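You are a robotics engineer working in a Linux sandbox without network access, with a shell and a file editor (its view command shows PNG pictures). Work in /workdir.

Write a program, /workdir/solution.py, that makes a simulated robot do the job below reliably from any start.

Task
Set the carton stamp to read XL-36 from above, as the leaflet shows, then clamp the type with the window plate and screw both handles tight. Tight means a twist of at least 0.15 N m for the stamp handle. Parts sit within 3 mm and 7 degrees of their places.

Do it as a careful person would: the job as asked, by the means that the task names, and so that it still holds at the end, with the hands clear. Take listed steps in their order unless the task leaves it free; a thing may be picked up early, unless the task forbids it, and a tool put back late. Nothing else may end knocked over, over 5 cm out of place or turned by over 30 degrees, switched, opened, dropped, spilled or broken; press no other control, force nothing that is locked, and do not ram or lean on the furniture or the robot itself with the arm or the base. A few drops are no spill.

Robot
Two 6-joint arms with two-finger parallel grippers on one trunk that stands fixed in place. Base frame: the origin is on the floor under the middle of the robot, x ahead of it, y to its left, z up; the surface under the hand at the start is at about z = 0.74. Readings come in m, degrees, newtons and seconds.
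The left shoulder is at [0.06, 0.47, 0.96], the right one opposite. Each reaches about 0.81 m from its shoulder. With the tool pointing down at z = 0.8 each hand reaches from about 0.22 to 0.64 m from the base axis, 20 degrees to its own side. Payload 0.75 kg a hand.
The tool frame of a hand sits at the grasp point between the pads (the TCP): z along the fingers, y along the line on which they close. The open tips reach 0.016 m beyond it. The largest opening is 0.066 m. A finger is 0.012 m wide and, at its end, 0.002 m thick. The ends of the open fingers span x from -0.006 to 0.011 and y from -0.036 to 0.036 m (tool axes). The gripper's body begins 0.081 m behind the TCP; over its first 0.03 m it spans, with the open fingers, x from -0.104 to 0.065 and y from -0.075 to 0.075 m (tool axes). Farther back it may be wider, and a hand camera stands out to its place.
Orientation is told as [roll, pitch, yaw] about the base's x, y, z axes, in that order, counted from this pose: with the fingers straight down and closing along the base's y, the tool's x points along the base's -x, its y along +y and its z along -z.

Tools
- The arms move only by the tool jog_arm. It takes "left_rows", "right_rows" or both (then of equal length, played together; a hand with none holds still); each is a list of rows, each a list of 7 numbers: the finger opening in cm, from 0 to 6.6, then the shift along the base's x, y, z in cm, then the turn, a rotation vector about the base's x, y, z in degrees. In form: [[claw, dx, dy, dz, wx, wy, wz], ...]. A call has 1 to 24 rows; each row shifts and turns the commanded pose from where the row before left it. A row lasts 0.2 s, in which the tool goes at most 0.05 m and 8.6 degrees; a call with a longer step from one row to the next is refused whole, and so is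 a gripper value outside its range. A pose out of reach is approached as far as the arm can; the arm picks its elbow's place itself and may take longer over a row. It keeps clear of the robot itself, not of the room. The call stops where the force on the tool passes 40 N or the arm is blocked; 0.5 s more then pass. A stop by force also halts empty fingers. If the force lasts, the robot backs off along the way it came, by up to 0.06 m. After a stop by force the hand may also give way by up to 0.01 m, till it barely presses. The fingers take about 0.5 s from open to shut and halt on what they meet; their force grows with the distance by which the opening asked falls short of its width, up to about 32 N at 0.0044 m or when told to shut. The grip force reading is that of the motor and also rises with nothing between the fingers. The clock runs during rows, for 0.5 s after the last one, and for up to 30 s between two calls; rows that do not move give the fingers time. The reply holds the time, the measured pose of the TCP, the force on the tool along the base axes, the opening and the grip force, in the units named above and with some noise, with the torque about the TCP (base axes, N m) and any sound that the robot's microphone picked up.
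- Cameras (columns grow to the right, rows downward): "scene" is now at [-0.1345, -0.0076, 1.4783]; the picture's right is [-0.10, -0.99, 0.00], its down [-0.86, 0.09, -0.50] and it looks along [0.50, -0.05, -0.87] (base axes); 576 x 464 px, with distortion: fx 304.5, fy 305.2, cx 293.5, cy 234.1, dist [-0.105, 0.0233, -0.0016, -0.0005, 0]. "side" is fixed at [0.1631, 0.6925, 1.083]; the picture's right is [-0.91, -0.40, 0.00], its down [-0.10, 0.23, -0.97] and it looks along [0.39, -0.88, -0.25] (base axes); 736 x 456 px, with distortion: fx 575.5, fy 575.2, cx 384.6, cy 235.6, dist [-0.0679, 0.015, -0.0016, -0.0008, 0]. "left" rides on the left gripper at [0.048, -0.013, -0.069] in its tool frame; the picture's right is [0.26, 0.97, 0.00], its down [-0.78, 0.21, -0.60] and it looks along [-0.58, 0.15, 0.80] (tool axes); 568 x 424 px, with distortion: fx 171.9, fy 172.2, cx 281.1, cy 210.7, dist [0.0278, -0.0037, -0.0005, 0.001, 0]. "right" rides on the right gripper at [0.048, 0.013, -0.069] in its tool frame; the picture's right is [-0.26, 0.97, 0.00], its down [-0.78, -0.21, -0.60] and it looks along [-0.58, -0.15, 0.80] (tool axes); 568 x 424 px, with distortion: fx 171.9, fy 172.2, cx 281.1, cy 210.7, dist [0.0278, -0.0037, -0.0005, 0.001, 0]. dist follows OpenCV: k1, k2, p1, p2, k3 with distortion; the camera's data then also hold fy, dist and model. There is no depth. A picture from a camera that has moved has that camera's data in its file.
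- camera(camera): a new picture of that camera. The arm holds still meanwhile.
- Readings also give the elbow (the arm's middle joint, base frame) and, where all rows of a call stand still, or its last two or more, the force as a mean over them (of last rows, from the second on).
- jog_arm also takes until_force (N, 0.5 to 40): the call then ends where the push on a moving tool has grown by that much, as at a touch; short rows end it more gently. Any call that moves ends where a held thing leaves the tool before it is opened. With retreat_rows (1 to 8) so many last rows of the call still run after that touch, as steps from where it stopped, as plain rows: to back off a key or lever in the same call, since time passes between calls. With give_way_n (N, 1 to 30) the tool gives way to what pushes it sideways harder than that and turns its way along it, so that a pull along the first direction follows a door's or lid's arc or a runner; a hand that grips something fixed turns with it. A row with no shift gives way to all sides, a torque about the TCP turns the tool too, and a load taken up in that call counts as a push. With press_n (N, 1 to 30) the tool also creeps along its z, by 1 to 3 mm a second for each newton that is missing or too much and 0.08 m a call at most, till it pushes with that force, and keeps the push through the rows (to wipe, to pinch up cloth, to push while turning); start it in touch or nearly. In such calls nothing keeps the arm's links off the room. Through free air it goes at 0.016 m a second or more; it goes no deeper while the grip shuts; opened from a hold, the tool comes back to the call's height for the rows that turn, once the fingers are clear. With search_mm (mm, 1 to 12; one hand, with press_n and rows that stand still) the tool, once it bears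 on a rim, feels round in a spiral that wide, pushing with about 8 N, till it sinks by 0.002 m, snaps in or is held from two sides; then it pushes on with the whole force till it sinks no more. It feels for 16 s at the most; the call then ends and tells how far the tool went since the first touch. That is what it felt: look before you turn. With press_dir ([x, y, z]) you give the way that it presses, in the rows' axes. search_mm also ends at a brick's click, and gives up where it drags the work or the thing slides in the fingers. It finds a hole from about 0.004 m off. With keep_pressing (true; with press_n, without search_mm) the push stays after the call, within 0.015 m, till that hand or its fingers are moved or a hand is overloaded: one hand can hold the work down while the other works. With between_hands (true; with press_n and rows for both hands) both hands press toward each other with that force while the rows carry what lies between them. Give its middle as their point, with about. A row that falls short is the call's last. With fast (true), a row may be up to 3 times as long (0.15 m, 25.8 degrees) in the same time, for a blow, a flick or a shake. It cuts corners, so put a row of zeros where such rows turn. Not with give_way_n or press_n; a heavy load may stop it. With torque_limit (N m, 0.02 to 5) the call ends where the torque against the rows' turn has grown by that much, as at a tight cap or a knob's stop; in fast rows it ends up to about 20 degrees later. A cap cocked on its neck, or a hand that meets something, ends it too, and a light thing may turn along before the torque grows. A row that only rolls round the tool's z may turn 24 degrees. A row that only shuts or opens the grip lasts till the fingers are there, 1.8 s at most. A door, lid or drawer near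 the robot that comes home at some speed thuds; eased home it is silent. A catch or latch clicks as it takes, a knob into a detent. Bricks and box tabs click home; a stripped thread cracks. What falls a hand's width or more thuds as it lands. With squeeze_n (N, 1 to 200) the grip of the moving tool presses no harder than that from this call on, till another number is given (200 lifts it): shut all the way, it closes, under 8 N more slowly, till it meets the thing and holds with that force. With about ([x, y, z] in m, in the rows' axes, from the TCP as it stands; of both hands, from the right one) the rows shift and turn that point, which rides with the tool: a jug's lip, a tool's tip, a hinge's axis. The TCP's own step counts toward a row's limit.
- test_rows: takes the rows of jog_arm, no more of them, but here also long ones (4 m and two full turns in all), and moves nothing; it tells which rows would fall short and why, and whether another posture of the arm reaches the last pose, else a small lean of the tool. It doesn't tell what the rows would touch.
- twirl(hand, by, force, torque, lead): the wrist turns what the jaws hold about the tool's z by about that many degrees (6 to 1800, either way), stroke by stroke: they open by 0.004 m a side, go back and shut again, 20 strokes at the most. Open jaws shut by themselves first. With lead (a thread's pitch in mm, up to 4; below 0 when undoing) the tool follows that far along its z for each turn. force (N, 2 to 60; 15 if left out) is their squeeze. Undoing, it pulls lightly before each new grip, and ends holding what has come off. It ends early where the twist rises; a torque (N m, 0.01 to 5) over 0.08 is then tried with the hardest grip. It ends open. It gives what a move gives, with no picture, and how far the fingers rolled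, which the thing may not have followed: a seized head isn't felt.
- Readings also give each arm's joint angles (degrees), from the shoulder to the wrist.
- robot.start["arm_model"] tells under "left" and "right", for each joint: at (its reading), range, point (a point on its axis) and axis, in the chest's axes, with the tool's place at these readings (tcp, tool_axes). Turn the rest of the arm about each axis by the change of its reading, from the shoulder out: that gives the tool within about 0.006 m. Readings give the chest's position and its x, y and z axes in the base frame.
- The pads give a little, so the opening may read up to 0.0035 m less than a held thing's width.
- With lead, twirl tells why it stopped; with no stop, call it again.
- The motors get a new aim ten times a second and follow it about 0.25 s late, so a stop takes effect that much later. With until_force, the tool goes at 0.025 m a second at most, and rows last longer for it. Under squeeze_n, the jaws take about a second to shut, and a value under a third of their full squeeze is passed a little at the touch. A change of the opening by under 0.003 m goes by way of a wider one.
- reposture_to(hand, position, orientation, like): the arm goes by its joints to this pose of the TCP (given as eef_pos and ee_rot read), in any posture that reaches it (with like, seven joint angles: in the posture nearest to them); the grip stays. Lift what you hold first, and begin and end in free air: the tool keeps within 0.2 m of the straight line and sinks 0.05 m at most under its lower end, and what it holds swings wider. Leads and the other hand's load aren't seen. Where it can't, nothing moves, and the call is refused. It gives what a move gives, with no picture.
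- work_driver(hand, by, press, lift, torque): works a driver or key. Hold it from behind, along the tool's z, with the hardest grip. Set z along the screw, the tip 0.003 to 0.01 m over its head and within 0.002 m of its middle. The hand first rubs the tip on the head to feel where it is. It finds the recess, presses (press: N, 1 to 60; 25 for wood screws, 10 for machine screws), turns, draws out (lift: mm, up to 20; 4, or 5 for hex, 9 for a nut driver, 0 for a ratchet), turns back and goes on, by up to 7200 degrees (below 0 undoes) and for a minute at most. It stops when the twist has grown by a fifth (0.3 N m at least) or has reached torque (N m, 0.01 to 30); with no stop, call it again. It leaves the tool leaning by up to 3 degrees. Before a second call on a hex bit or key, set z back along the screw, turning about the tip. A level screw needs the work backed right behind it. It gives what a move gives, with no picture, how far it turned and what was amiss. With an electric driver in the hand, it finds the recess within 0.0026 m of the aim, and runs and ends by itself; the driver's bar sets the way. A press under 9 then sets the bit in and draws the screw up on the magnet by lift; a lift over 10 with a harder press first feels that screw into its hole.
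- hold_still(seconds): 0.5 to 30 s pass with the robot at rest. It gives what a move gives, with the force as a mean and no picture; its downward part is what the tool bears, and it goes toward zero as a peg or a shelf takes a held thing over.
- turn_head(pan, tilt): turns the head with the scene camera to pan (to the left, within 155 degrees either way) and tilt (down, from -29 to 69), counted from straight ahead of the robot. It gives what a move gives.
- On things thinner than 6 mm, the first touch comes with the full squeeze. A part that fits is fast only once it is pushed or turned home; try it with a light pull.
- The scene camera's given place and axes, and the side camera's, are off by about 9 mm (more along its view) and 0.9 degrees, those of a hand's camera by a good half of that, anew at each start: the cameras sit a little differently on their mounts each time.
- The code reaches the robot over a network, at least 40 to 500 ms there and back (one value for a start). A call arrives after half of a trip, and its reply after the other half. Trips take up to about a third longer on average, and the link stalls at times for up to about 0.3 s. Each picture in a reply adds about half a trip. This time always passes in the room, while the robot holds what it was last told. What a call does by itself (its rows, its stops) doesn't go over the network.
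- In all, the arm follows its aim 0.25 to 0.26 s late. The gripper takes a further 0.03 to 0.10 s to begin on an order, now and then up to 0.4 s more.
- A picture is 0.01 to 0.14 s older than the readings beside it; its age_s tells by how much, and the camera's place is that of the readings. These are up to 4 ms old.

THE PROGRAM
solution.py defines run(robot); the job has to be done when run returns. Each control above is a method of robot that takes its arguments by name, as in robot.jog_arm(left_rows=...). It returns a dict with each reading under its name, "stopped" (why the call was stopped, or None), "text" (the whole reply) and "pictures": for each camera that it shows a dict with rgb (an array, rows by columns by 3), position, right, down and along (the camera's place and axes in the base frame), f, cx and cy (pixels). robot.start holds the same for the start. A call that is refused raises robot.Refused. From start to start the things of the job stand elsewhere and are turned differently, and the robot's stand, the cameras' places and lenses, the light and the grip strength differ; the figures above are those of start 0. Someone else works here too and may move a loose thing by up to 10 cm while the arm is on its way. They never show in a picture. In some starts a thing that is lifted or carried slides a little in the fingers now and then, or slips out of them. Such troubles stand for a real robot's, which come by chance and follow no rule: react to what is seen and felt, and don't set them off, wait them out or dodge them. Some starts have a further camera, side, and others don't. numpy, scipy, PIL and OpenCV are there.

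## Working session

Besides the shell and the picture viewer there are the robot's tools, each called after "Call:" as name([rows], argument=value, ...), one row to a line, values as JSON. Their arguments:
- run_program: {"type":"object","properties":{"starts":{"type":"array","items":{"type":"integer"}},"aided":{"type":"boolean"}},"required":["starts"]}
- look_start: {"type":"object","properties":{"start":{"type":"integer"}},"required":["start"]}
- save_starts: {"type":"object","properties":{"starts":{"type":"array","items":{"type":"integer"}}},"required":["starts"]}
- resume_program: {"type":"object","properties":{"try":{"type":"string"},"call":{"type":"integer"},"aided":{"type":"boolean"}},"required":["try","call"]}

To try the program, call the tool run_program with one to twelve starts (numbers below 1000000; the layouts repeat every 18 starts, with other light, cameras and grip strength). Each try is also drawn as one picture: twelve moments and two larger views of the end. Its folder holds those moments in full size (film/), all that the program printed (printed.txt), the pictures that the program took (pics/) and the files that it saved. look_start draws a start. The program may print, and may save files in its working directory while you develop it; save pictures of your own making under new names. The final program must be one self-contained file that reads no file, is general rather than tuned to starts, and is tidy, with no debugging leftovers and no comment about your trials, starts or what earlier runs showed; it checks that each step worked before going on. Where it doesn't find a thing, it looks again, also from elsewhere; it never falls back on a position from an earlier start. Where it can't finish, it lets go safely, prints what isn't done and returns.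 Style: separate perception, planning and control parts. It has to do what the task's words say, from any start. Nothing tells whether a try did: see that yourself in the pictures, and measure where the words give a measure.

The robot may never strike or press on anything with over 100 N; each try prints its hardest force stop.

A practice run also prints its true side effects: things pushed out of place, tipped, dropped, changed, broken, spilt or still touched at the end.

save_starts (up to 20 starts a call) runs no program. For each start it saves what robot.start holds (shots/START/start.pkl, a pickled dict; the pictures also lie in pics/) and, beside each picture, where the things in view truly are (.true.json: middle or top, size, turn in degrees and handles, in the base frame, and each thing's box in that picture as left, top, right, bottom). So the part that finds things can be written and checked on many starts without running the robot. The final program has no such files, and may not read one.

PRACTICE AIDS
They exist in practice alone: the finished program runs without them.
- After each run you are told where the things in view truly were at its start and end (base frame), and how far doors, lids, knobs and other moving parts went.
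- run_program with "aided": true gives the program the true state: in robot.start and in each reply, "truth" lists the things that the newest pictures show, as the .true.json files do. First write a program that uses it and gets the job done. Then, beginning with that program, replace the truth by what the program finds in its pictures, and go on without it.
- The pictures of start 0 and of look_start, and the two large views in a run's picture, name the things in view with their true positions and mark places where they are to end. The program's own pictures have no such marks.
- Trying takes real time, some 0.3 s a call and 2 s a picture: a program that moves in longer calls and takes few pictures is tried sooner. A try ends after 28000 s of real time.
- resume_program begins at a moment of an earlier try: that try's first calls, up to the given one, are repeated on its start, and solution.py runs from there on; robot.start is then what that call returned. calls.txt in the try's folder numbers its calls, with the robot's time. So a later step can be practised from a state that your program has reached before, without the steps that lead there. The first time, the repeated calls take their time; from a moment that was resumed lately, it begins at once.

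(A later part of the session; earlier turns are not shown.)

```bash
cd /workdir; wc -l src/*.py dev/*.py
```

```text
   149 src/a_base.py
   372 src/b_models.py
   321 src/c_vision.py
   256 src/d_parts.py
   131 src/e_motion.py
   215 src/f_planner.py
   167 src/g_control.py
   222 src/h_workcell.py
   140 src/i_job.py
    28 dev/aid.py
  1992 dev/core.py
    58 dev/dbg.py
    35 dev/kfit.py
    40 dev/kin0.py
    15 dev/rec.py
    40 dev/t.py
   120 dev/vis0.py
    28 dev/x1.py
    11 dev/x2.py
    25 dev/x3.py
    22 dev/x4.py
    18 dev/x5.py
    46 dev/xp.py
  4451 total
```

```bash
cd /workdir; cat src/h_workcell.py src/i_job.py
```

```text
# ======================================================================================
# Control: looking, picking up and setting down
# ======================================================================================

class Workcell:
    """Both arms at the board. One works at a time while the other is parked."""

    PARKED = np.array([5, -10, 105, 0, 85, 5]) * DEG
    HEAD_POSES = [(0, 50), (0, 58), (-15, 50), (15, 50), (0, 42)]
    FIRST_LOOKS = [(-0.03, 0.08, 0.27), (-0.06, 0.17, 0.2), (0, 0.03, 0.19), (0.02, 0.13, 0.23), (-0.07, 0.05, 0.21)]
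    OVERVIEWS = [(-0.12, 0), (0.08, 0), (-0.15, -0.2), (0.08, -0.25), (-0.05, -0.38), (-0.22, -0.35),
                 (-0.15, 0.2), (0.1, 0.25), (-0.03, 0.38), (-0.24, 0)]

    def __init__(self, robot):
        self.robot = robot
        self.arms = [Arm(robot, name) for name in ("left", "right")]
        self.site = self.active = self.hold = None
        self.last_seen = {}

    def get_ready(self):
        """Finds the board, calibrates both arms on it and takes stock of the parts."""
        for arm in self.arms:
            arm.reposture(self.PARKED)
        for pan, tilt in self.HEAD_POSES:
            self.robot.turn_head(pan=pan, tilt=tilt)
            board = find_board(View(self.robot.camera(camera="scene")["pictures"]["scene"]))
            if board is not None:
                break
        else:
            raise Trouble("the stamp is not in sight")
        self.site = Site(board)
        for arm in self.arms:
            arm.calibration = Calibration(arm.chain, invert(board) @ arm.shoulder, arm.mount)
        for arm in self.arms:
            self._calibrate(arm)

    def _calibrate(self, arm):
        shots, calibration = [], arm.calibration
        for x, y, distance in self.FIRST_LOOKS:
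            tool = viewpoint(arm, self.site.solids(), np.array([x, -y * arm.chain.sign, 0]), distance)
            if tool is not None:
                self.go(arm, tool)
                shots.append((arm.picture(), arm.joints))
            if len(shots) < 3 or not calibration.learn_mount([view for view, _ in shots], arm.opening):
                continue
            located = []
            for view, joints in shots * 2:
                self._cover(arm, view)
                calibration.forget(joints)
                located.append(calibration.locate(view, joints, self.site.screens(self.site.loose)))
            good = [view for (view, _), found in zip(shots, located[len(shots):]) if found]
            if len(good) >= 3:
                for view in good:
                    self.site.update(view)
                trace("calibrated", arm.name, len(shots), calibration.errors[:6] / DEG, calibration.errors[12:15] / MM)
                return
        raise Trouble(f"the {arm.name} hand's camera cannot find the stamp")

    @staticmethod
    def _cover(arm, view):
        view.cover([carry(invert(arm.calibration.mount), piece) for piece in arm.hand.in_sight(arm.opening)])

    def _load(self):
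        return carry(invert(self.hold.grasp), self.hold.shape.skin) if self.hold else np.zeros((0, 3))

    def park(self):
        if self.active:
            self.go(self.active, self.active.calibration.tool(self.PARKED))
            self.active = None

    def go(self, arm, tool):
        """Takes a hand over everything to a pose in free air."""
        if self.active is not arm:
            self.park()
        self.active = arm
        arm.travel(route(arm, self.site.solids(), tool, self._load()), 0.15 if self.hold else 0.25)

    def rise(self):
        """Lifts the working hand straight up, clear of everything loose."""
        arm = self.active
        arm.go(paced(arm.chain, lifting(arm, hovering(arm, arm.tool, self._load())), 0.08))

    def look(self, take_stock=True):
        """Takes a picture with the working hand and learns what it can; gives the view."""
        arm, site = self.active, self.site
        if self.hold and not self.hold.firm:
            raise Trouble(f"the {self.hold.shape.name} slipped out")
        view = arm.picture()
        self._cover(arm, view)
        held = [self.hold.part] if self.hold else []
        before = arm.tool  # dev
        view.located = arm.calibration.locate(view, arm.joints, site.screens(site.loose + site.seated + held))
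        trace("look", view, arm, view.located, gap(view.pose, before @ arm.calibration.mount) / spreads(1, 1))
        if self.hold:
            self.hold.seen = self.hold.measure(view, site.screens(site.seated))
        if take_stock:
            site.update(view, [self.hold.part] if self.hold else [])
        return view

    def look_at(self, target, distance, sideways=None):
        """Looks at a point with the handier of the two hands; gives the view or None."""
        def remoteness(arm):
            return np.linalg.norm((arm.calibration.shoulder[:3, 3] - target)[:2]) - 0.1 * (arm is self.active)

        for arm in sorted(self.arms, key=remoteness):
            tool = viewpoint(arm, self.site.solids(), target, distance, sideways)
            if tool is not None:
                arm.aperture = WIDEST_OPENING
                self.go(arm, tool)
                return self.look()
        return None

    def _inspect(self, part):
        """Recognises a part afresh from close by."""
        part.range, part.visited = np.inf, True
        self.look_at(part.centre, 0.125)
        for other in self.site.loose:
            if other.range < NEAR + 0.02 and np.linalg.norm(other.centre - part.centre) < 0.03:
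                other.inspected = other.visited = True

    def find(self, shape):
        """The loose part of this shape or, if that may be it, a type that has to be stood up first."""
        overviews = [np.array([x, y, 0]) for x, y in self.OVERVIEWS]
        for target in ([self.last_seen[shape]] if shape in self.last_seen else []) + overviews + [None]:
            for _ in range(12):
                alike = [part for part in self.site.loose if part.shape.colour == shape.colour
                         and (part.inspected or not part.visited)
                         and (part.shape is shape or not (part.inspected and part.stands))]
                if not alike:
                    break
                part = min(alike, key=lambda part: (not part.stands, part.shape is not shape, not part.inspected))
                if part.inspected:
                    return part
                self._inspect(part)
            if target is not None:
                self.look_at(target, 0.19)
        raise Trouble(f"the {shape.name} is not to be found")

    def pick(self, part, move):
        """Picks a part up, unless a last look shows that the move has to be planned anew."""
        arm, planned, tool = move.arm, part.pose, move.source @ move.grasp
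        narrowest = (move.width if part.shape is PLATE else span(part, tool)) + FINGER_ROOM
        roomy = crowding(arm, self.site.solids(None if part.shape is PLATE else part), tool, narrowest + 8 * MM) < 1
        arm.aperture = min(narrowest + 8 * MM * roomy, WIDEST_OPENING)
        self.go(arm, hovering(arm, tool))
        self.look()
        tool = part.pose @ invert(planned) @ tool
        if (part not in self.site.loose or np.linalg.norm(part.centre - carry(planned, part.shape.centre)) > 6 * MM
                or crowding(arm, self.site.solids(part), tool, narrowest - 2 * MM) == np.inf):
            return False
        arm.glide(shift(7 * MM * Z) @ tool, 0.07)
        arm.glide(tool, 0.03)
        arm.settle(tool, Hold.PADS, spreads(1.2, 1.5), 2)
        trace("at grasp", gap(arm.tool, tool) / spreads(1, 1))
        if np.linalg.norm(gap(arm.tool, tool)[:3]) > 4.5 * MM:
            raise Trouble(f"something keeps the fingers from the {part.shape.name}")
        arm.grip(0)
        self.last_seen[part.shape] = part.centre
        hold = Hold(arm, part, move.width)
        trace("gripped", arm.opening / MM, move.width / MM)
        if not (hold.firm and arm.opening < narrowest - 5 * MM):
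            part.inspected = part.visited = False
            raise Trouble(f"the fingers missed the {part.shape.name}")
        self.site.loose.remove(part)
        self.hold = hold
        self.rise()
        return True

    def carry_over(self, pose):
        """Brings the held part over a place and looks how it sits in the fingers."""
        hold = self.hold
        self.go(hold.arm, hovering(hold.arm, pose @ hold.grasp, self._load()))
        self.look()

    def can_place(self, pose):
        """Whether the hand can bring the part to the pose as it holds it now."""
        hold = self.hold
        return (reach_costs(hold.arm, pose[None], hold.grasp[None], 20 * DEG)[0, 0]
                + crowding(hold.arm, self.site.solids(), pose @ hold.grasp, hold.width + FINGER_ROOM - 2 * MM)) < np.inf

    def release(self):
        """Opens the fingers and lifts the hand; gives the part that it leaves."""
        hold, part = self.hold, self.hold.part
        self.last_seen[part.shape] = part.centre
        self.hold = None
        hold.arm.grip(min(hold.arm.opening + FINGER_ROOM, WIDEST_OPENING))
        self.rise()
        return part

    def set_down(self, pose=None):
        """Sets the held part down in this pose or, failing that, wherever there is room."""
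        hold = self.hold
        for _ in range(4):
            if pose is None:
                pose = plan_put_down(hold.arm, self.site, hold.part, hold.grasp, hold.width)
            if pose is None:
                break
            self.carry_over(pose)
            others = np.concatenate([BOARD.solids[:0]] + [placed(part.shape.bulk, part.pose) for part in self.site.loose])
            if self.can_place(pose) and clearance(others, carry(pose, hold.shape.skin)) > 3 * MM:
                hold.move(shift(8 * MM * Z) @ pose, 0.07)
                hold.move(shift(-1.5 * MM * Z) @ pose, 0.02, free=False)
                trace("set down", gap(hold.part.pose, pose) / spreads(1, 1))
                part = self.release()
                part.pose = shift((part.centre - carry(pose, part.shape.centre)) * (1, 1, 0)) @ pose
                self.site.loose.append(part)
                return part
            pose = None
        raise Trouble(f"there is no room to set the {hold.shape.name} down")

    def recover(self):
        """After a mishap: sets down what is still held and lifts the open hand."""
        arm = self.active
        if self.hold and self.hold.firm:
            self.rise()
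            self.set_down()
        elif arm:
            if self.hold:
                self.last_seen[self.hold.shape] = self.hold.part.centre * (1, 1, 0)
                self.hold = None
            arm.grip(min(max(arm.aperture, arm.opening + FINGER_ROOM), WIDEST_OPENING))
            self.rise()
# ======================================================================================
# The job
# ======================================================================================

class Job:
    """Sets the types, lays the plate on them and screws the handles down."""

    PLATE_TOP = TYPE_TOP + PLATE_THICKNESS
    THREAD_START, THREAD_PITCH = 42.5 * MM, 1 * MM
    SEARCH = np.array([(0, 0), (-1, 0), (1, 0), (0, -1), (0, 1), (-2, 0), (2, 0)]) * 1.3 * MM

    def __init__(self, robot):
        self.cell, self.refused = Workcell(robot), robot.Refused
        self.handles = []

    def steps(self):
        """The steps of the job in their order, each with its name."""
        steps = [("finding the stamp", self.cell.get_ready)]
        edge = SLOT_LENGTH / 2
        for shape in TYPES:
            place = shift((edge - shape.width / 2) * Y) @ spin(Z, -np.pi / 2)
            steps.append((f"setting the type {shape.name}", partial(self.install, shape, place, self.set_type)))
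            edge -= shape.width + 0.15 * MM
        steps.append(("laying the window plate", partial(self.install, PLATE, shift(TYPE_TOP * Z), self.lay_plate)))
        for side, y in (("left", STUD_Y), ("right", -STUD_Y)):
            steps.append((f"fitting the {side} handle",
                          partial(self.install, HANDLE, shift([0, y, self.THREAD_START]), self.fit_handle)))
        return steps + [("screwing the handles tight", self.screw_down)]

    def install(self, shape, place, seat):
        """Brings the part of a shape to its place, by as many regrasps as that needs."""
        cell, avoided, mishaps = self.cell, [], 0
        for _ in range(24):
            try:
                if mishaps:
                    cell.recover()
                part = cell.find(shape)
                raised = shift(3 * MM * Z * (shape is PLATE)) @ place
                part, move = plan_move(cell.arms, cell.site, part, raised, avoided)
                trace("move", part.shape.name, move.arm.name, move.final, part.centre / MM, part.stands, move.target[:3, 3] / MM)
                avoided.append((move.arm, move.source @ move.grasp))
                if not cell.pick(part, move):
                    avoided.pop()
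                    continue
                if move.final:
                    return seat(shift(place[:3, 3] - move.target[:3, 3]) @ move.target)
                avoided.clear()
                left = cell.set_down(move.target)
                left.inspected = left.visited = part.stands and move.square
            except (Trouble, self.refused) as trouble:
                trace("mishap", trouble)
                mishaps += 1
                if mishaps > 6:
                    raise
        raise Trouble(f"the {shape.name} does not get to its place")

    def enter(self, place, rim, spread, approach=np.zeros(3)):
        """Brings the foot of the held part over its place, and just past a rim of this height."""
        cell, hold = self.cell, self.cell.hold

        def at(height, offset):
            return shift(np.r_[offset[:2], height - place[2, 3]]) @ place

        cell.carry_over(at(place[2, 3], approach))
        if not (hold.seen and cell.can_place(at(max(place[2, 3], rim - 14 * MM), approach))):
            raise Trouble(f"the {hold.shape.name} sits badly in the fingers")
        hold.move(at(rim + 4 * MM, approach), 0.05)
        cell.look(take_stock=False)
        for offset in self.SEARCH:
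            hold.settle(at(rim + 2.5 * MM, offset), spread)
            trace("aligned", gap(hold.part.pose, at(rim + 2.5 * MM, offset)) / spreads(1, 1))
            hold.move(at(rim - 5.5 * MM, offset), 0.012, free=False)
            trace("lowered", gap(hold.part.pose, at(rim, 0 * offset)) / spreads(1, 1))
            cell.look(take_stock=False)
            foot = hold.shape.corners[hold.shape.corners[:, 2] == 0]
            trace("foot", carry(hold.part.pose, foot)[:, 2].max() / MM - rim / MM)
            if carry(hold.part.pose, foot)[:, 2].max() < rim - 2.2 * MM:
                return
            hold.move(at(rim + 4 * MM, offset), 0.02)
        raise Trouble(f"the {hold.shape.name} does not go in")

    def accept(self, part, place, slack):
        """Checks with a look that the part just released sits in its place."""
        site = self.cell.site
        site.seated.append(part)
        view = self.cell.look(take_stock=False)
        fit = find_seated(part, view, site.screens(site.seated[:-1]))
        if fit is None or (abs(gap(fit.pose, place)) > slack).any():
            site.seated.pop()
            raise Trouble(f"the {part.shape.name} is not in its place")
        part.pose, part.inspected = fit.pose, True

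    def set_type(self, place):
        """Lowers the held type into the slot with some room and slides it up to the one before."""
        hold = self.cell.hold
        room = min((place[1, 3] - hold.shape.width / 2 + SLOT_LENGTH / 2) / 2, 4 * MM)
        entry = shift(-room * Y) @ place
        self.enter(entry, FRAME_TOP, spreads((0.5, 0.5 if room < 2 * MM else 1.2, 1.2), 1), (room - 4 * MM) * Y)
        hold.move(shift(0.5 * MM * Z) @ entry, 0.03, free=False)
        hold.move(shift([0, 2 * MM if room > 2 * MM else 0, -MM]) @ place, 0.015, free=False)
        trace("slid", gap(hold.part.pose, place) / spreads(1, 1))
        self.accept(self.cell.release(), place, spreads((2, 2.5, 2), 5))

    def lay_plate(self, place):
        """Threads the held plate on both studs and lets it down on the types."""
        hold = self.cell.hold
        self.enter(place, STUD_TOP, spreads((0.4, 0.4, 1), (0.5, 1, 0.25)))
        hold.move(shift(3.5 * MM * Z) @ place, 0.02, free=False)
        trace("plate down", gap(hold.part.pose, place) / spreads(1, 1))
        part = self.cell.release()
        part.pose = place
        self.accept(part, place, spreads(2, (1.5, 4, 3)))

    def fit_handle(self, place):
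        """Puts the held handle on its stud."""
        hold = self.cell.hold
        self.enter(place, STUD_TOP, spreads((0.4, 0.4, 1), (1.2, 1.2, 10)))
        hold.move(shift(-MM * Z) @ place, 0.012, free=False)
        trace("handle down", gap(hold.part.pose, place) / spreads(1, 1))
        part = self.cell.release()
        part.pose = place
        self.accept(part, place, spreads((2.5, 2.5, 3), (8, 8, 180)))
        self.handles.append(part)

    def screw_down(self):
        pass


def run(robot):
    job = Job(robot)
    steps = job.steps()
    for index, (name, step) in enumerate(steps):
        try:
            trace("step", name)
            step()
        except (Trouble, robot.Refused) as trouble:
            print(f"Stopped because {trouble}. Not done: {'; '.join(name for name, _ in steps[index:])}.")
            break
    job.cell.recover()
    job.cell.park()
```

```bash
cd /workdir; cat src/a_base.py src/b_models.py
```

```text
"""Sets the carton stamp to XL-36, lays the window plate on it and screws both handles tight.

Lengths are in metres and angles in radians. Poses are 4x4 matrices, in the board frame unless
said otherwise: its origin lies on the board under the middle of the stamp frame, x points away
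from the robot, y to the left and z up.
"""
import itertools
from functools import partial

import cv2
import numpy as np
from scipy.spatial import ConvexHull
from scipy.spatial.transform import Rotation

MM = 1e-3
DEG = np.pi / 180
X, Y, Z = np.eye(3)


class Trouble(Exception):
    """A step cannot be carried out."""


# ======================================================================================
# Geometry
# ======================================================================================

def unit(vectors):
    return vectors / (np.linalg.norm(vectors, axis=-1, keepdims=True) + 1e-12)


def wrap(angle):
    return (angle + np.pi) % (2 * np.pi) - np.pi


def shift(vector):
    """Pure translation, for one vector or many."""
    vector = np.asarray(vector, float)
    pose = np.tile(np.eye(4), vector.shape[:-1] + (1, 1))
    pose[..., :3, 3] = vector
    return pose


def spin(axis, angle):
    """Pure rotation about a unit axis, for one angle or many."""
    angle = np.asarray(angle, float)[..., None, None]
    cross = np.zeros((4, 4))
    cross[:3, :3] = [[0, -axis[2], axis[1]], [axis[2], 0, -axis[0]], [-axis[1], axis[0], 0]]
    return np.eye(4) + np.sin(angle) * cross + (1 - np.cos(angle)) * (cross @ cross)


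def invert(pose):
    result = np.zeros_like(pose)
    result[..., :3, :3] = np.swapaxes(pose[..., :3, :3], -1, -2)
    result[..., :3, 3] = -(result[..., :3, :3] @ pose[..., :3, 3:])[..., 0]
    result[..., 3, 3] = 1
    return result


def turn_of(pose):
    """The rotation of a pose alone."""
    return shift(-pose[:3, 3]) @ pose


def carry(pose, points):
    """The points, taken along by one pose or by each of many."""
    if pose.ndim == 2:
        return points @ pose[:3, :3].T + pose[:3, 3]
    return points @ np.swapaxes(pose[..., :3, :3], -1, -2) + pose[..., None, :3, 3]


def nudge(pose, step, pivot=None):
    """The pose, shifted by step[:3] and turned by step[3:] about a pivot or its own origin."""
    pivot = pose[:3, 3] if pivot is None else pivot
    motion = np.eye(4)
    motion[:3, :3] = cv2.Rodrigues(np.array(step[3:], float))[0]
    motion[:3, 3] = pivot + step[:3] - motion[:3, :3] @ pivot
    return motion @ pose


def gap(goal, pose, pivot=None):
    """The step for which nudge() takes the pose to the goal."""
    pivot = pose[:3, 3] if pivot is None else pivot
    motion = goal @ invert(pose)
    return np.r_[carry(motion, pivot) - pivot, Rotation.from_matrix(motion[:3, :3]).as_rotvec()]


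def spreads(position, angle):
    """Six spreads from one or three in millimetres and one or three in degrees."""
    return np.r_[np.ones(3) * position * MM, np.ones(3) * angle * DEG]


def box(xs, ys, zs):
    """Corners of a box whose bounds are given in millimetres."""
    return np.array(list(itertools.product(xs, ys, zs)), float) * MM


def post(rings, sides=8):
    """Corners of an upright post with these (radius, height) rings, given in millimetres."""
    return np.array([(radius * np.cos(angle), radius * np.sin(angle), height) for radius, height in rings
                     for angle in np.arange(sides) * 2 * np.pi / sides]) * MM


def upright(axis):
    """The shortest rotation that points an axis straight up."""
    axis = unit(np.array(axis, float))
    return spin(unit(np.cross(axis, Z) + 1e-6 * X), np.arccos(axis[2]))


def solids_of(pieces):
    """The bounding planes of convex pieces, twelve to a piece."""
    faces = [np.unique(ConvexHull(piece).equations.round(7), axis=0) for piece in pieces]
    return np.array([np.resize(planes, (12, 4)) for planes in faces])


def skin_of(pieces, spacing):
    """Points spread over the faces of convex pieces, one to a cell of the given size."""
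    points = list(pieces)
    for piece in pieces:
        for triangle in piece[ConvexHull(piece).simplices]:
            count = int(np.linalg.norm(triangle - np.roll(triangle, 1, 0), axis=1).max() / spacing) + 1
            shares = [(a, b, count - a - b) for a in range(count + 1) for b in range(count + 1 - a)]
            points.append(np.array(shares) / count @ triangle)
    points = np.vstack(points)
    kept = np.unique(np.round(points / spacing), axis=0, return_index=True)[1]
    return np.unique(np.vstack(list(pieces) + [points[kept]]), axis=0)


def distances(solids, points):
    """A lower bound of each point's distance from each solid; negative inside."""
    heights = points @ solids[..., :3].reshape(-1, 3).T + solids[..., 3].ravel()
    return heights.reshape(points.shape[:-1] + solids.shape[:2]).max(-1)


def screened(solids, eye, points, reach=1.0):
    """Whether a solid lies on the line of sight from the eye to each point."""
    if not len(solids) or not len(points):
        return np.zeros(len(points), bool)
    at_eye = (solids[..., :3] @ eye + solids[..., 3] + 0.3 * MM).astype(np.float32)
    slopes = (points - eye) @ solids[..., :3].reshape(-1, 3).T + 1e-12
    slopes = slopes.astype(np.float32).reshape((len(points),) + solids.shape[:2])
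    crossings = -at_eye / slopes
    enter = np.where(slopes < 0, crossings, 0).max(-1)
    leave = np.where(slopes > 0, crossings, reach).min(-1)
    return (enter < np.minimum(leave, reach)).any(-1)


def placed(solids, pose):
    return solids @ invert(pose)
# ======================================================================================
# Models: the arms, the board and the parts
# ======================================================================================

TABLE_HEIGHT = 0.74
BOARD_THICKNESS = 11 * MM
BOARD_X, BOARD_Y = (-140, 180), (-245, 245)
FRAME_TOP, SLOT_LENGTH = 18 * MM, 94.5 * MM
TYPE_TOP = 32 * MM
PLATE_THICKNESS = 5 * MM
STUD_TOP, STUD_Y = 49 * MM, 70 * MM
HANDLE_HEIGHT, BULB_HEIGHT, BULB_RADIUS = 49 * MM, 33 * MM, 16 * MM
WIDEST_OPENING = 66 * MM
EMPTY_SOCKETS = [(-65, 205, 20.3), (15, 205, 18), (95, 205, 19), (-65, -140, 12.7), (-65, -205, 22)]
SPARE_TYPES = [(-65, 140, 16.8), (15, 140, 23.4), (95, 140, 25)]


class Chain:
    """One arm's nominal kinematics, from its shoulder to the tool."""

    UPPER = np.array([0.05955, 0, 0.3])
    FOREARM, WRIST = 0.3, 0.19974
    MASSES = [(1, 0.79, (0.043, 0, 0.216)), (2, 0.32, (0, 0, 0.105)), (3, 0.41, (0, 0, 0.252)),
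              (4, 0.115, (0, 0, 0.047)), (5, 0.42, (-0.034, 0, 0.095)), (5, 0.17, (0, 0, 0.15))]

    def __init__(self, sign):
        self.sign = sign
        self.axes = [sign * Z, Y, Y, sign * Z, Y, sign * Z]
        self.links = shift([0 * Z, 0 * Z, self.UPPER, 0 * Z, self.FOREARM * Z, 0 * Z])

    def frames(self, joints):
        """The frame of each joint and, last, that of the tool."""
        frames, frame = [], np.eye(4)
        for link, axis, angle in zip(self.links, self.axes, np.moveaxis(joints, -1, 0)):
            frame = frame @ link @ spin(axis, angle)
            frames.append(frame)
        return frames + [frame @ shift(self.WRIST * Z)]

    def tool(self, joints):
        return self.frames(joints)[-1]

    def joints(self, tool):
        """Joint angles with the elbow up; it is straight where the wrist is out of reach."""
        wrist = tool[..., :3, 3] - self.WRIST * tool[..., :3, 2]
        upper, crook = np.linalg.norm(self.UPPER), np.arctan2(self.UPPER[0], self.UPPER[2])
        cosine = ((wrist ** 2).sum(-1) - upper ** 2 - self.FOREARM ** 2) / (2 * upper * self.FOREARM)
        bend = np.arccos(np.clip(cosine, -1, 1))
        waist = np.arctan2(wrist[..., 1], wrist[..., 0])
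        lean = (np.arctan2(np.hypot(wrist[..., 0], wrist[..., 1]), wrist[..., 2])
                - np.arctan2(self.FOREARM * np.sin(bend), upper + self.FOREARM * np.cos(bend)))
        rest = spin(Y, -lean - bend) @ spin(Z, -waist) @ tool
        return np.stack([self.sign * waist, lean - crook, bend + crook,
                         self.sign * np.arctan2(rest[..., 1, 2], rest[..., 0, 2]),
                         np.arccos(np.clip(rest[..., 2, 2], -1, 1)),
                         self.sign * np.arctan2(rest[..., 2, 1], -rest[..., 2, 0])], -1)

    def jacobian(self, joints, point, base=np.eye(4)):
        """How each joint shifts a point of the tool and turns the tool."""
        frames = base @ np.array(self.frames(joints))
        axes = np.array([frame[:3, :3] @ axis for frame, axis in zip(frames, self.axes)])
        return np.c_[np.cross(axes, carry(frames[-1], point) - frames[:6, :3, 3]), axes].T

    def loads(self, joints):
        """The torque of the arm's own weight on each joint."""
        frames = self.frames(joints)
        torques = np.zeros(np.shape(joints))
        for link, mass, centre in self.MASSES:
            place = frames[link][..., :3, :3] @ np.array(centre) + frames[link][..., :3, 3]
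            for joint in range(link + 1):
                axis = frames[joint][..., :3, :3] @ self.axes[joint]
                lever = place - frames[joint][..., :3, 3]
                torques[..., joint] -= 9.81 * mass * (axis[..., 0] * lever[..., 1]
                                                      - axis[..., 1] * lever[..., 0])
        return torques


class Outline:
    """Points on the edges of a thing, with the step to the next one and the brighter side."""

    def __init__(self, points, steps, brighter=None):
        self.points, self.steps = points, steps
        self.brighter = np.zeros_like(points) if brighter is None else brighter

    @classmethod
    def along(cls, segments, spacing, brighter=None):
        points, steps, owners = [], [], []
        for index, (start, end) in enumerate(np.array(segments, float)):
            count = max(1, round(np.linalg.norm(end - start) / spacing))
            points.extend(start + np.outer(np.arange(count) + 0.5, end - start) / count)
            steps.extend([(end - start) / count] * count)
            owners.extend([index] * count)
        return cls(np.array(points), np.array(steps),
                   None if brighter is None else np.array(brighter)[owners])

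    def __getitem__(self, chosen):
        return Outline(self.points[chosen], self.steps[chosen], self.brighter[chosen])

    def __add__(self, other):
        return Outline(np.vstack([self.points, other.points]), np.vstack([self.steps, other.steps]),
                       np.vstack([self.brighter, other.brighter]))


def ring(xs, ys, z):
    """The four sides of a level rectangle, given in millimetres."""
    corners = box(xs, ys, [z])[[0, 1, 3, 2]]
    return list(zip(corners, np.roll(corners, 1, axis=0)))


def uprights(xs, ys, zs):
    return list(box(xs, ys, zs).reshape(4, 2, 3))


def walls(outer_x, outer_y, inner_x, inner_y, zs):
    """The four boxes that make a rectangular rim."""
    return [box((outer_x[0], inner_x[0]), outer_y, zs), box((inner_x[1], outer_x[1]), outer_y, zs),
            box(outer_x, (outer_y[0], inner_y[0]), zs), box(outer_x, (inner_y[1], outer_y[1]), zs)]


def both(half, middle=0):
    return middle - half, middle + half


class Hand:
    """The shape of a hand in its tool frame."""

    SECTIONS = [((-1.5, 9.5), (0, 2.6), 15.5), ((-16, 17.5), (0, 19.5), -25),
                ((-25, 28), (0, 31), -48), ((-20, 22), (0, 31), -78)]
    TIP = np.array([4, 0, 15.5]) * MM

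    def __init__(self, sign):
        sections = [box(xs, ys, [z]) for xs, ys, z in self.SECTIONS]
        self.finger = [np.vstack(pair) for pair in zip(sections, sections[1:])]
        body = [box(both(18), both(75), (-92, -81)), box(both(32), both(75), (-103, -92)),
                box((30, 68), both(14, 13 * sign), (-100, -68)),
                box((-115, -30), both(24), (-137, -95)), box((-35, 30), both(35), (-230, -100))]
        finger = np.vstack([skin_of(self.finger[:1], 5 * MM), skin_of(self.finger[1:], 10 * MM)])
        body = skin_of(body, 16 * MM)
        self._skin = np.vstack([finger, finger * (1, -1, 1), body])
        self._sides = np.outer(np.repeat([0.5, -0.5, 0], [len(finger), len(finger), len(body)]), Y)
        self.margins = np.interp(self._skin[:, 2], [-0.08, -0.02, 0.01], [7 * MM, 2 * MM, 0])
        self.extremes = ConvexHull(self._skin[:, ::2]).vertices

    def skin(self, opening):
        return self._skin + opening * self._sides

    def in_sight(self, opening):
        """The pieces that the hand's own camera sees: the fingers and their rail."""
        pieces = [piece + opening / 2 * Y for piece in self.finger]
        return pieces + [piece * (1, -1, 1) for piece in pieces] + [box((-40, -5), both(80), (-100, -75))]


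class Fingertips:
    """The edges of the empty fingers that a hand's camera sees against the background."""

    solids = ()

    def __init__(self, opening):
        far, near, outer, far_root, outer_root = np.array(
            [(-1.1, 0, 15.5), (9.3, 0, 15.5), (8.4, 2.6, 15.5), (-13.3, 3.3, -18),
             (15.6, 16.6, -18)]) * MM + opening / 2 * Y
        segments = np.array([(far, near), (near, outer), (far, far_root), (outer, outer_root)])
        brighter = np.array([Z, Z, -X - Y, X + Y])
        mirror = (1, -1, 1)
        self.edges = Outline.along(np.vstack([segments, segments * mirror]), 1.2 * MM,
                                   np.vstack([brighter, brighter * mirror]))

    def outline(self, eye):
        return self.edges


class Board:
    """The board with everything that is fixed to it."""

    def __init__(self):
        frame, slot = (both(27), both(90)), (both(10.5), both(47.2))
        rests = [((85, 155), both(5, y)) for y in (-17, -123)]
        rims = [(both(15, x), both(width / 2 + 5, y), both(11, x), both(width / 2 + 1, y))
                for x, y, width in EMPTY_SOCKETS + SPARE_TYPES]
        spares = [box(both(half, x), both(width / 2, y), zs)
                  for x, y, width in SPARE_TYPES for half, zs in ((10, (0, 18)), (16, (18, 32)))]
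        pieces = ([box(BOARD_X, BOARD_Y, (-30, 0))] + walls(*frame, *slot, (0, 18))
                  + [post([(3.2, 18), (3.2, 49)]) + y * Y for y in both(STUD_Y)]
                  + [box(*rest, (0, 10)) for rest in rests] + spares
                  + [piece for rim in rims for piece in walls(*rim, (0, 8.3))])
        sides = [np.vstack([side, np.array(side) - BOARD_THICKNESS * Z]) for side in ring(BOARD_X, BOARD_Y, 0)]
        leaflet = np.vstack([box((192, 420), both(255), [-11]), box((322, 420), both(255), [270])])
        self.lookalikes = spares + [leaflet, box(*slot, [18])]
        self.wooden = sides + [box(*rim[:2], (0, 8.3)) for rim in rims] + [box(*rest, (0, 10)) for rest in rests]
        self.terraces = [box(*frame, [18])] + [box(*rest, [10]) for rest in rests]
        self.solids = solids_of(pieces)
        self.surroundings = solids_of([leaflet, box(both(900), both(900), (-90, -11))])
        wooden = ([side for rest in rests for side in ring(*rest, 10)]
                  + [side for rim in rims for side in ring(*rim[2:], 8.3) + ring(*rim[:2], 8.3)])
        self.edges = Outline.along(wooden, 5 * MM)
        for sides, outside, spacing in ((ring(*frame, 18), 0, 3), (ring(*frame, 0), 1, 3), (ring(*slot, 18), 1, 3),
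                                        (uprights(*frame, (0, 18)), 0, 3), (ring(BOARD_X, BOARD_Y, 0), -1, 5)):
            self.edges += Outline.along(sides, spacing * MM, [outside * unit((a + b) * (1, 1, 0)) for a, b in sides])

    def outline(self, eye):
        return self.edges

    @staticmethod
    def covers(points, margin=0.0):
        x, y = points[..., 0], points[..., 1]
        return ((x > BOARD_X[0] * MM - margin) & (x < BOARD_X[1] * MM + margin)
                & (abs(y) < BOARD_Y[1] * MM + margin))

    @staticmethod
    def near(points):
        """Whether each point is over the part of the table on which loose things may lie."""
        return (points[..., 0] > -0.33) & (points[..., 0] < 0.26) & (abs(points[..., 1]) < 0.55)

    @classmethod
    def ground(cls, points):
        """The height of the board or of the table under each point."""
        return np.where(cls.covers(points), 0.0, -BOARD_THICKNESS)

    def support(self, points):
        """The height of the ground, the frame or the plate's rests under each point."""
        heights = self.ground(points)
        for top in self.terraces:
            over = ((points[..., :2] > top[0, :2]) & (points[..., :2] < top[-1, :2])).all(-1)
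            heights = np.where(over, top[0, 2], heights)
        return heights


class Shape:
    """A kind of loose part, in its own frame: z is up and 0 at its foot when it is in its place.

    Its grips are (closing axis, point between the pads, width, how far the fingertips pass it).
    """

    strokes = ()

    def __init__(self, name, colour, pieces, ups, grips, turns):
        self.name, self.colour, self.pieces, self.grips, self.turns = name, colour, pieces, grips, turns
        self.corners = np.vstack(pieces)
        self.centre = (self.corners.min(0) + self.corners.max(0)) / 2
        self.solids = self.bulk = solids_of([piece[::len(piece) // 16 or 1] for piece in pieces])
        self.skin = skin_of(pieces, 6 * MM)
        self.rests = [self.resting(upright(up), np.zeros(3)) for up in ups]
        self.yaws = [np.arange(0, 360 / len(turns) if up is Z else 360, 12) * DEG for up in ups]

    def resting(self, turn, spot):
        """The pose with this turn that has its middle over the spot and its lowest point level with it."""
        middle, lowest = carry(turn, self.centre), carry(turn, self.corners)[:, 2].min()
        return shift(spot - (middle[0], middle[1], lowest)) @ turn


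class Type(Shape):
    """A T-shaped type with a white sign on its head; it reads along x."""

    STROKE = 3.6 * MM

    def __init__(self, name, width, strokes, turns=(0,)):
        xs = both(width / 2)
        head, stem, rubber = box(xs, both(16), (18, 32)), box(xs, both(10), (2, 18)), box(xs, both(8.7), (0, 2))
        aslant = [(0, side * np.sin(68 * DEG), np.cos(68 * DEG)) for side in (1, -1)]
        super().__init__(name, "dark", [head, stem, rubber], [Z, X, -X, *aslant, -Z],
                         [(Y, 23.5 * MM * Z, 32 * MM, 1 * MM), (X, 21 * MM * Z, width * MM, 4 * MM),
                          (Z, 16 * MM * Z, 32 * MM, 2 * MM)], turns)
        self.width, self.seen_pieces = width * MM, [head, stem]
        self.strokes = [np.c_[np.reshape(stroke, (-1, 2)) * MM, np.full(len(stroke) // 2, TYPE_TOP)]
                        for stroke in strokes]
        half = [(10, 2), (10, 18), (16, 18), (16, 32)]
        self.edges, self.faces = prism_edges(xs, half + [(-y, z) for y, z in half[::-1]], 1.2 * MM)
        self.sign = self._sign_outline()

    def _sign_outline(self):
        middle = Outline.along([pair for stroke in self.strokes for pair in zip(stroke, stroke[1:])], 0.4 * MM)
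        ends = np.array([stroke[end] for stroke in self.strokes for end in (0, -1)])
        across = unit(np.cross(middle.steps[1::3], Z))
        fan = spin(Z, np.arange(10) * 36 * DEG)[:, :3, 0]
        outward = np.vstack([across, -across, np.tile(fan, (len(ends), 1))])
        points = np.vstack([middle.points[1::3]] * 2 + [np.repeat(ends, 10, 0)]) + outward * self.STROKE / 2
        room = np.linalg.norm(points[:, None] - middle.points, axis=-1).min(1)
        return Outline(points, 1.2 * MM * np.cross(outward, Z), -outward)[room > 0.47 * self.STROKE]

    def outline(self, eye):
        edges = silhouette(self.edges, self.faces, eye)
        return edges + self.sign if unit(eye - TYPE_TOP * Z)[2] > 0.2 else edges


class Handle(Shape):
    """A pear-shaped wooden knob with a threaded hole in its foot."""

    PROFILE = [(10.5, 0), (10.8, 10), (16, 26.5), (16, 39.5), (13, 45.5), (6, 49)]

    def __init__(self):
        pieces = [post(rings, 16) for rings in zip(self.PROFILE, self.PROFILE[1:])]
        super().__init__("handle", "orange", pieces, [Z, (np.sin(78 * DEG), 0, np.cos(78 * DEG)), X],
                         [(Y, BULB_HEIGHT * Z, 2 * BULB_RADIUS, 8 * MM)], np.arange(24) * 15 * DEG)
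        self.seen_pieces = pieces
        self.solids = solids_of([post([(0.93 * radius, height) for radius, height in self.PROFILE[first:first + 2]])
                                 for first in range(4)])
        corners = np.array([(0, 0)] + self.PROFILE + [(0, 49)]) * MM
        normals = unit(np.diff(corners, axis=0)[:, ::-1] * (1, -1))
        rows = [(start + share * (end - start), normal)
                for start, end, normal in zip(corners[1:-2], corners[2:], normals[1:])
                for share in np.arange(0.75 * MM, np.linalg.norm(end - start), 1.5 * MM) / np.linalg.norm(end - start)]
        self.flanks = np.array(rows)
        self.creases = np.array(list(zip(corners[1:-1], normals, normals[1:])))

    def outline(self, eye):
        def turned(profile, angles):
            return np.stack([profile[..., 0] * np.cos(angles), profile[..., 0] * np.sin(angles),
                             profile[..., 1] + 0 * angles], -1)

        angles = np.arange(48)[:, None] * 7.5 * DEG
        points, below, above = (turned(self.creases[:, part], angles).reshape(-1, 3) for part in range(3))
        creases = silhouette(Outline(points, np.cross(Z, points) * 7.5 * DEG), np.stack([below, above], 1), eye)
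        places, normals = self.flanks[:, 0], self.flanks[:, 1]
        cosine = (((places - (0, eye[2])) * normals).sum(1) / (normals[:, 0] * np.hypot(*eye[:2]) + 1e-9))
        places, normals, half = places[abs(cosine) < 1], normals[abs(cosine) < 1], np.arccos(cosine[abs(cosine) < 1])
        angles = np.arctan2(eye[1], eye[0]) + np.array([half, -half])
        flanks = [turned(part, angles).reshape(-1, 3) for part in (places, normals[:, ::-1] * (-1.5 * MM, 1.5 * MM))]
        return creases + Outline(*flanks)


class Plate(Shape):
    """The window plate, with a hole for a stud at either end."""

    def __init__(self):
        outer, window = (both(21), both(85)), (both(11.8), both(47.15))
        grips = [(Y, np.array([0, end * 66.1, height]) * MM, 37.8 * MM, 2.5 * MM)
                 for end in (1, -1) for height in (2.5, 5)]
        grips += [(X, np.array([0, y, 5]) * MM, 42 * MM, 2.5 * MM) for y in (-40, 0, 40)]
        super().__init__("plate", "grey", walls(*outer, *window, (0, 5)), [Z], grips, (0, np.pi))
        self.seen_pieces = self.pieces
        holes = [post([(3.7, 5)], 12) + y * Y for y in both(STUD_Y)]
        self.edges = Outline.along([side for rim in (outer, window) for z in (0, 5) for side in ring(*rim, z)]
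                                   + [side for hole in holes for side in zip(hole, np.roll(hole, 1, 0))], 2 * MM)

    def outline(self, eye):
        return self.edges


def prism_edges(xs, profile, spacing):
    """The edges of a prism along x, and the normals of the two faces at each of their points.

    Its profile is a counterclockwise list of (y, z); all measures are in millimetres.
    """
    ends = [np.array([(x, y, z) for y, z in profile]) * MM for x in xs]
    normals = unit(np.cross(np.roll(ends[0], -1, 0) - ends[0], X))
    sides = list(zip(*ends)) + [side for end in ends for side in zip(end, np.roll(end, -1, 0))]
    faces = list(zip(normals, np.roll(normals, 1, 0))) + [(normal, cap) for cap in (-X, X) for normal in normals]
    counts = [len(Outline.along([side], spacing).points) for side in sides]
    return Outline.along(sides, spacing), np.repeat(faces, counts, 0)


def silhouette(edges, faces, eye):
    """Those edges at which one face is turned to the eye and the other away."""
    return edges[np.einsum("pfi,pi->pf", faces, eye - edges.points).prod(1) < 0]


ROOM = solids_of([box((-400, 175), both(900), (600, 830))]
                 + [box((0, 1200), both(100, y), (600, 1600)) for y in both(740)])
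BOARD, PLATE, HANDLE = Board(), Plate(), Handle()
TYPES = [
    Type("X", 22, [(-7, 8, 7, -8), (-7, -8, 7, 8)], (0, np.pi)),
    Type("L", 18, [(-4.1, 8.1, -4.1, -7.9, 5, -7.9)]),
    Type("-", 12.7, [(-1.8, 0, 1.8, 0)], (0, np.pi)),
    Type("3", 18.9, [(-4.7, 5.4, -2.9, 7.3, 0, 8.1, 2.9, 7.3, 4.6, 4.8, 4, 2, 1.9, 0.5, -0.3, 0.2),
                     (-0.3, 0.2, 2.5, -0.2, 4.7, -2, 5.1, -4.5, 3.5, -7.1, 0, -8.1, -3.3, -7.2, -5.2, -5.2)]),
    Type("6", 20.3, [(3.9, 7.9, 1, 8, -2.4, 6.8, -5, 3.5, -6.2, -1, -6.1, -4, -4, -7, 0, -8, 4, -7, 6.2, -3.5,
                      5.2, 0, 2, 1.9, -1.5, 2, -4.7, 0.3, -6.1, -2.5)]),
]
SPARES = [
    Type("2", 16.8, [(-4.2, 4.2, -2.8, 7, 0, 8, 2.8, 7, 4.1, 3.8, 2.8, 0.2, -4.2, -8, 4.3, -8)]),
    Type("4", 23.4, [(3.8, -8.1, 3.8, 8.1, -7.5, -3.2, 7.5, -3.2)]),
    Type("M", 25, [(-8.7, -8, -8.7, 8, 0, -2.2, 8.7, 8, 8.7, -8)]),
]
```

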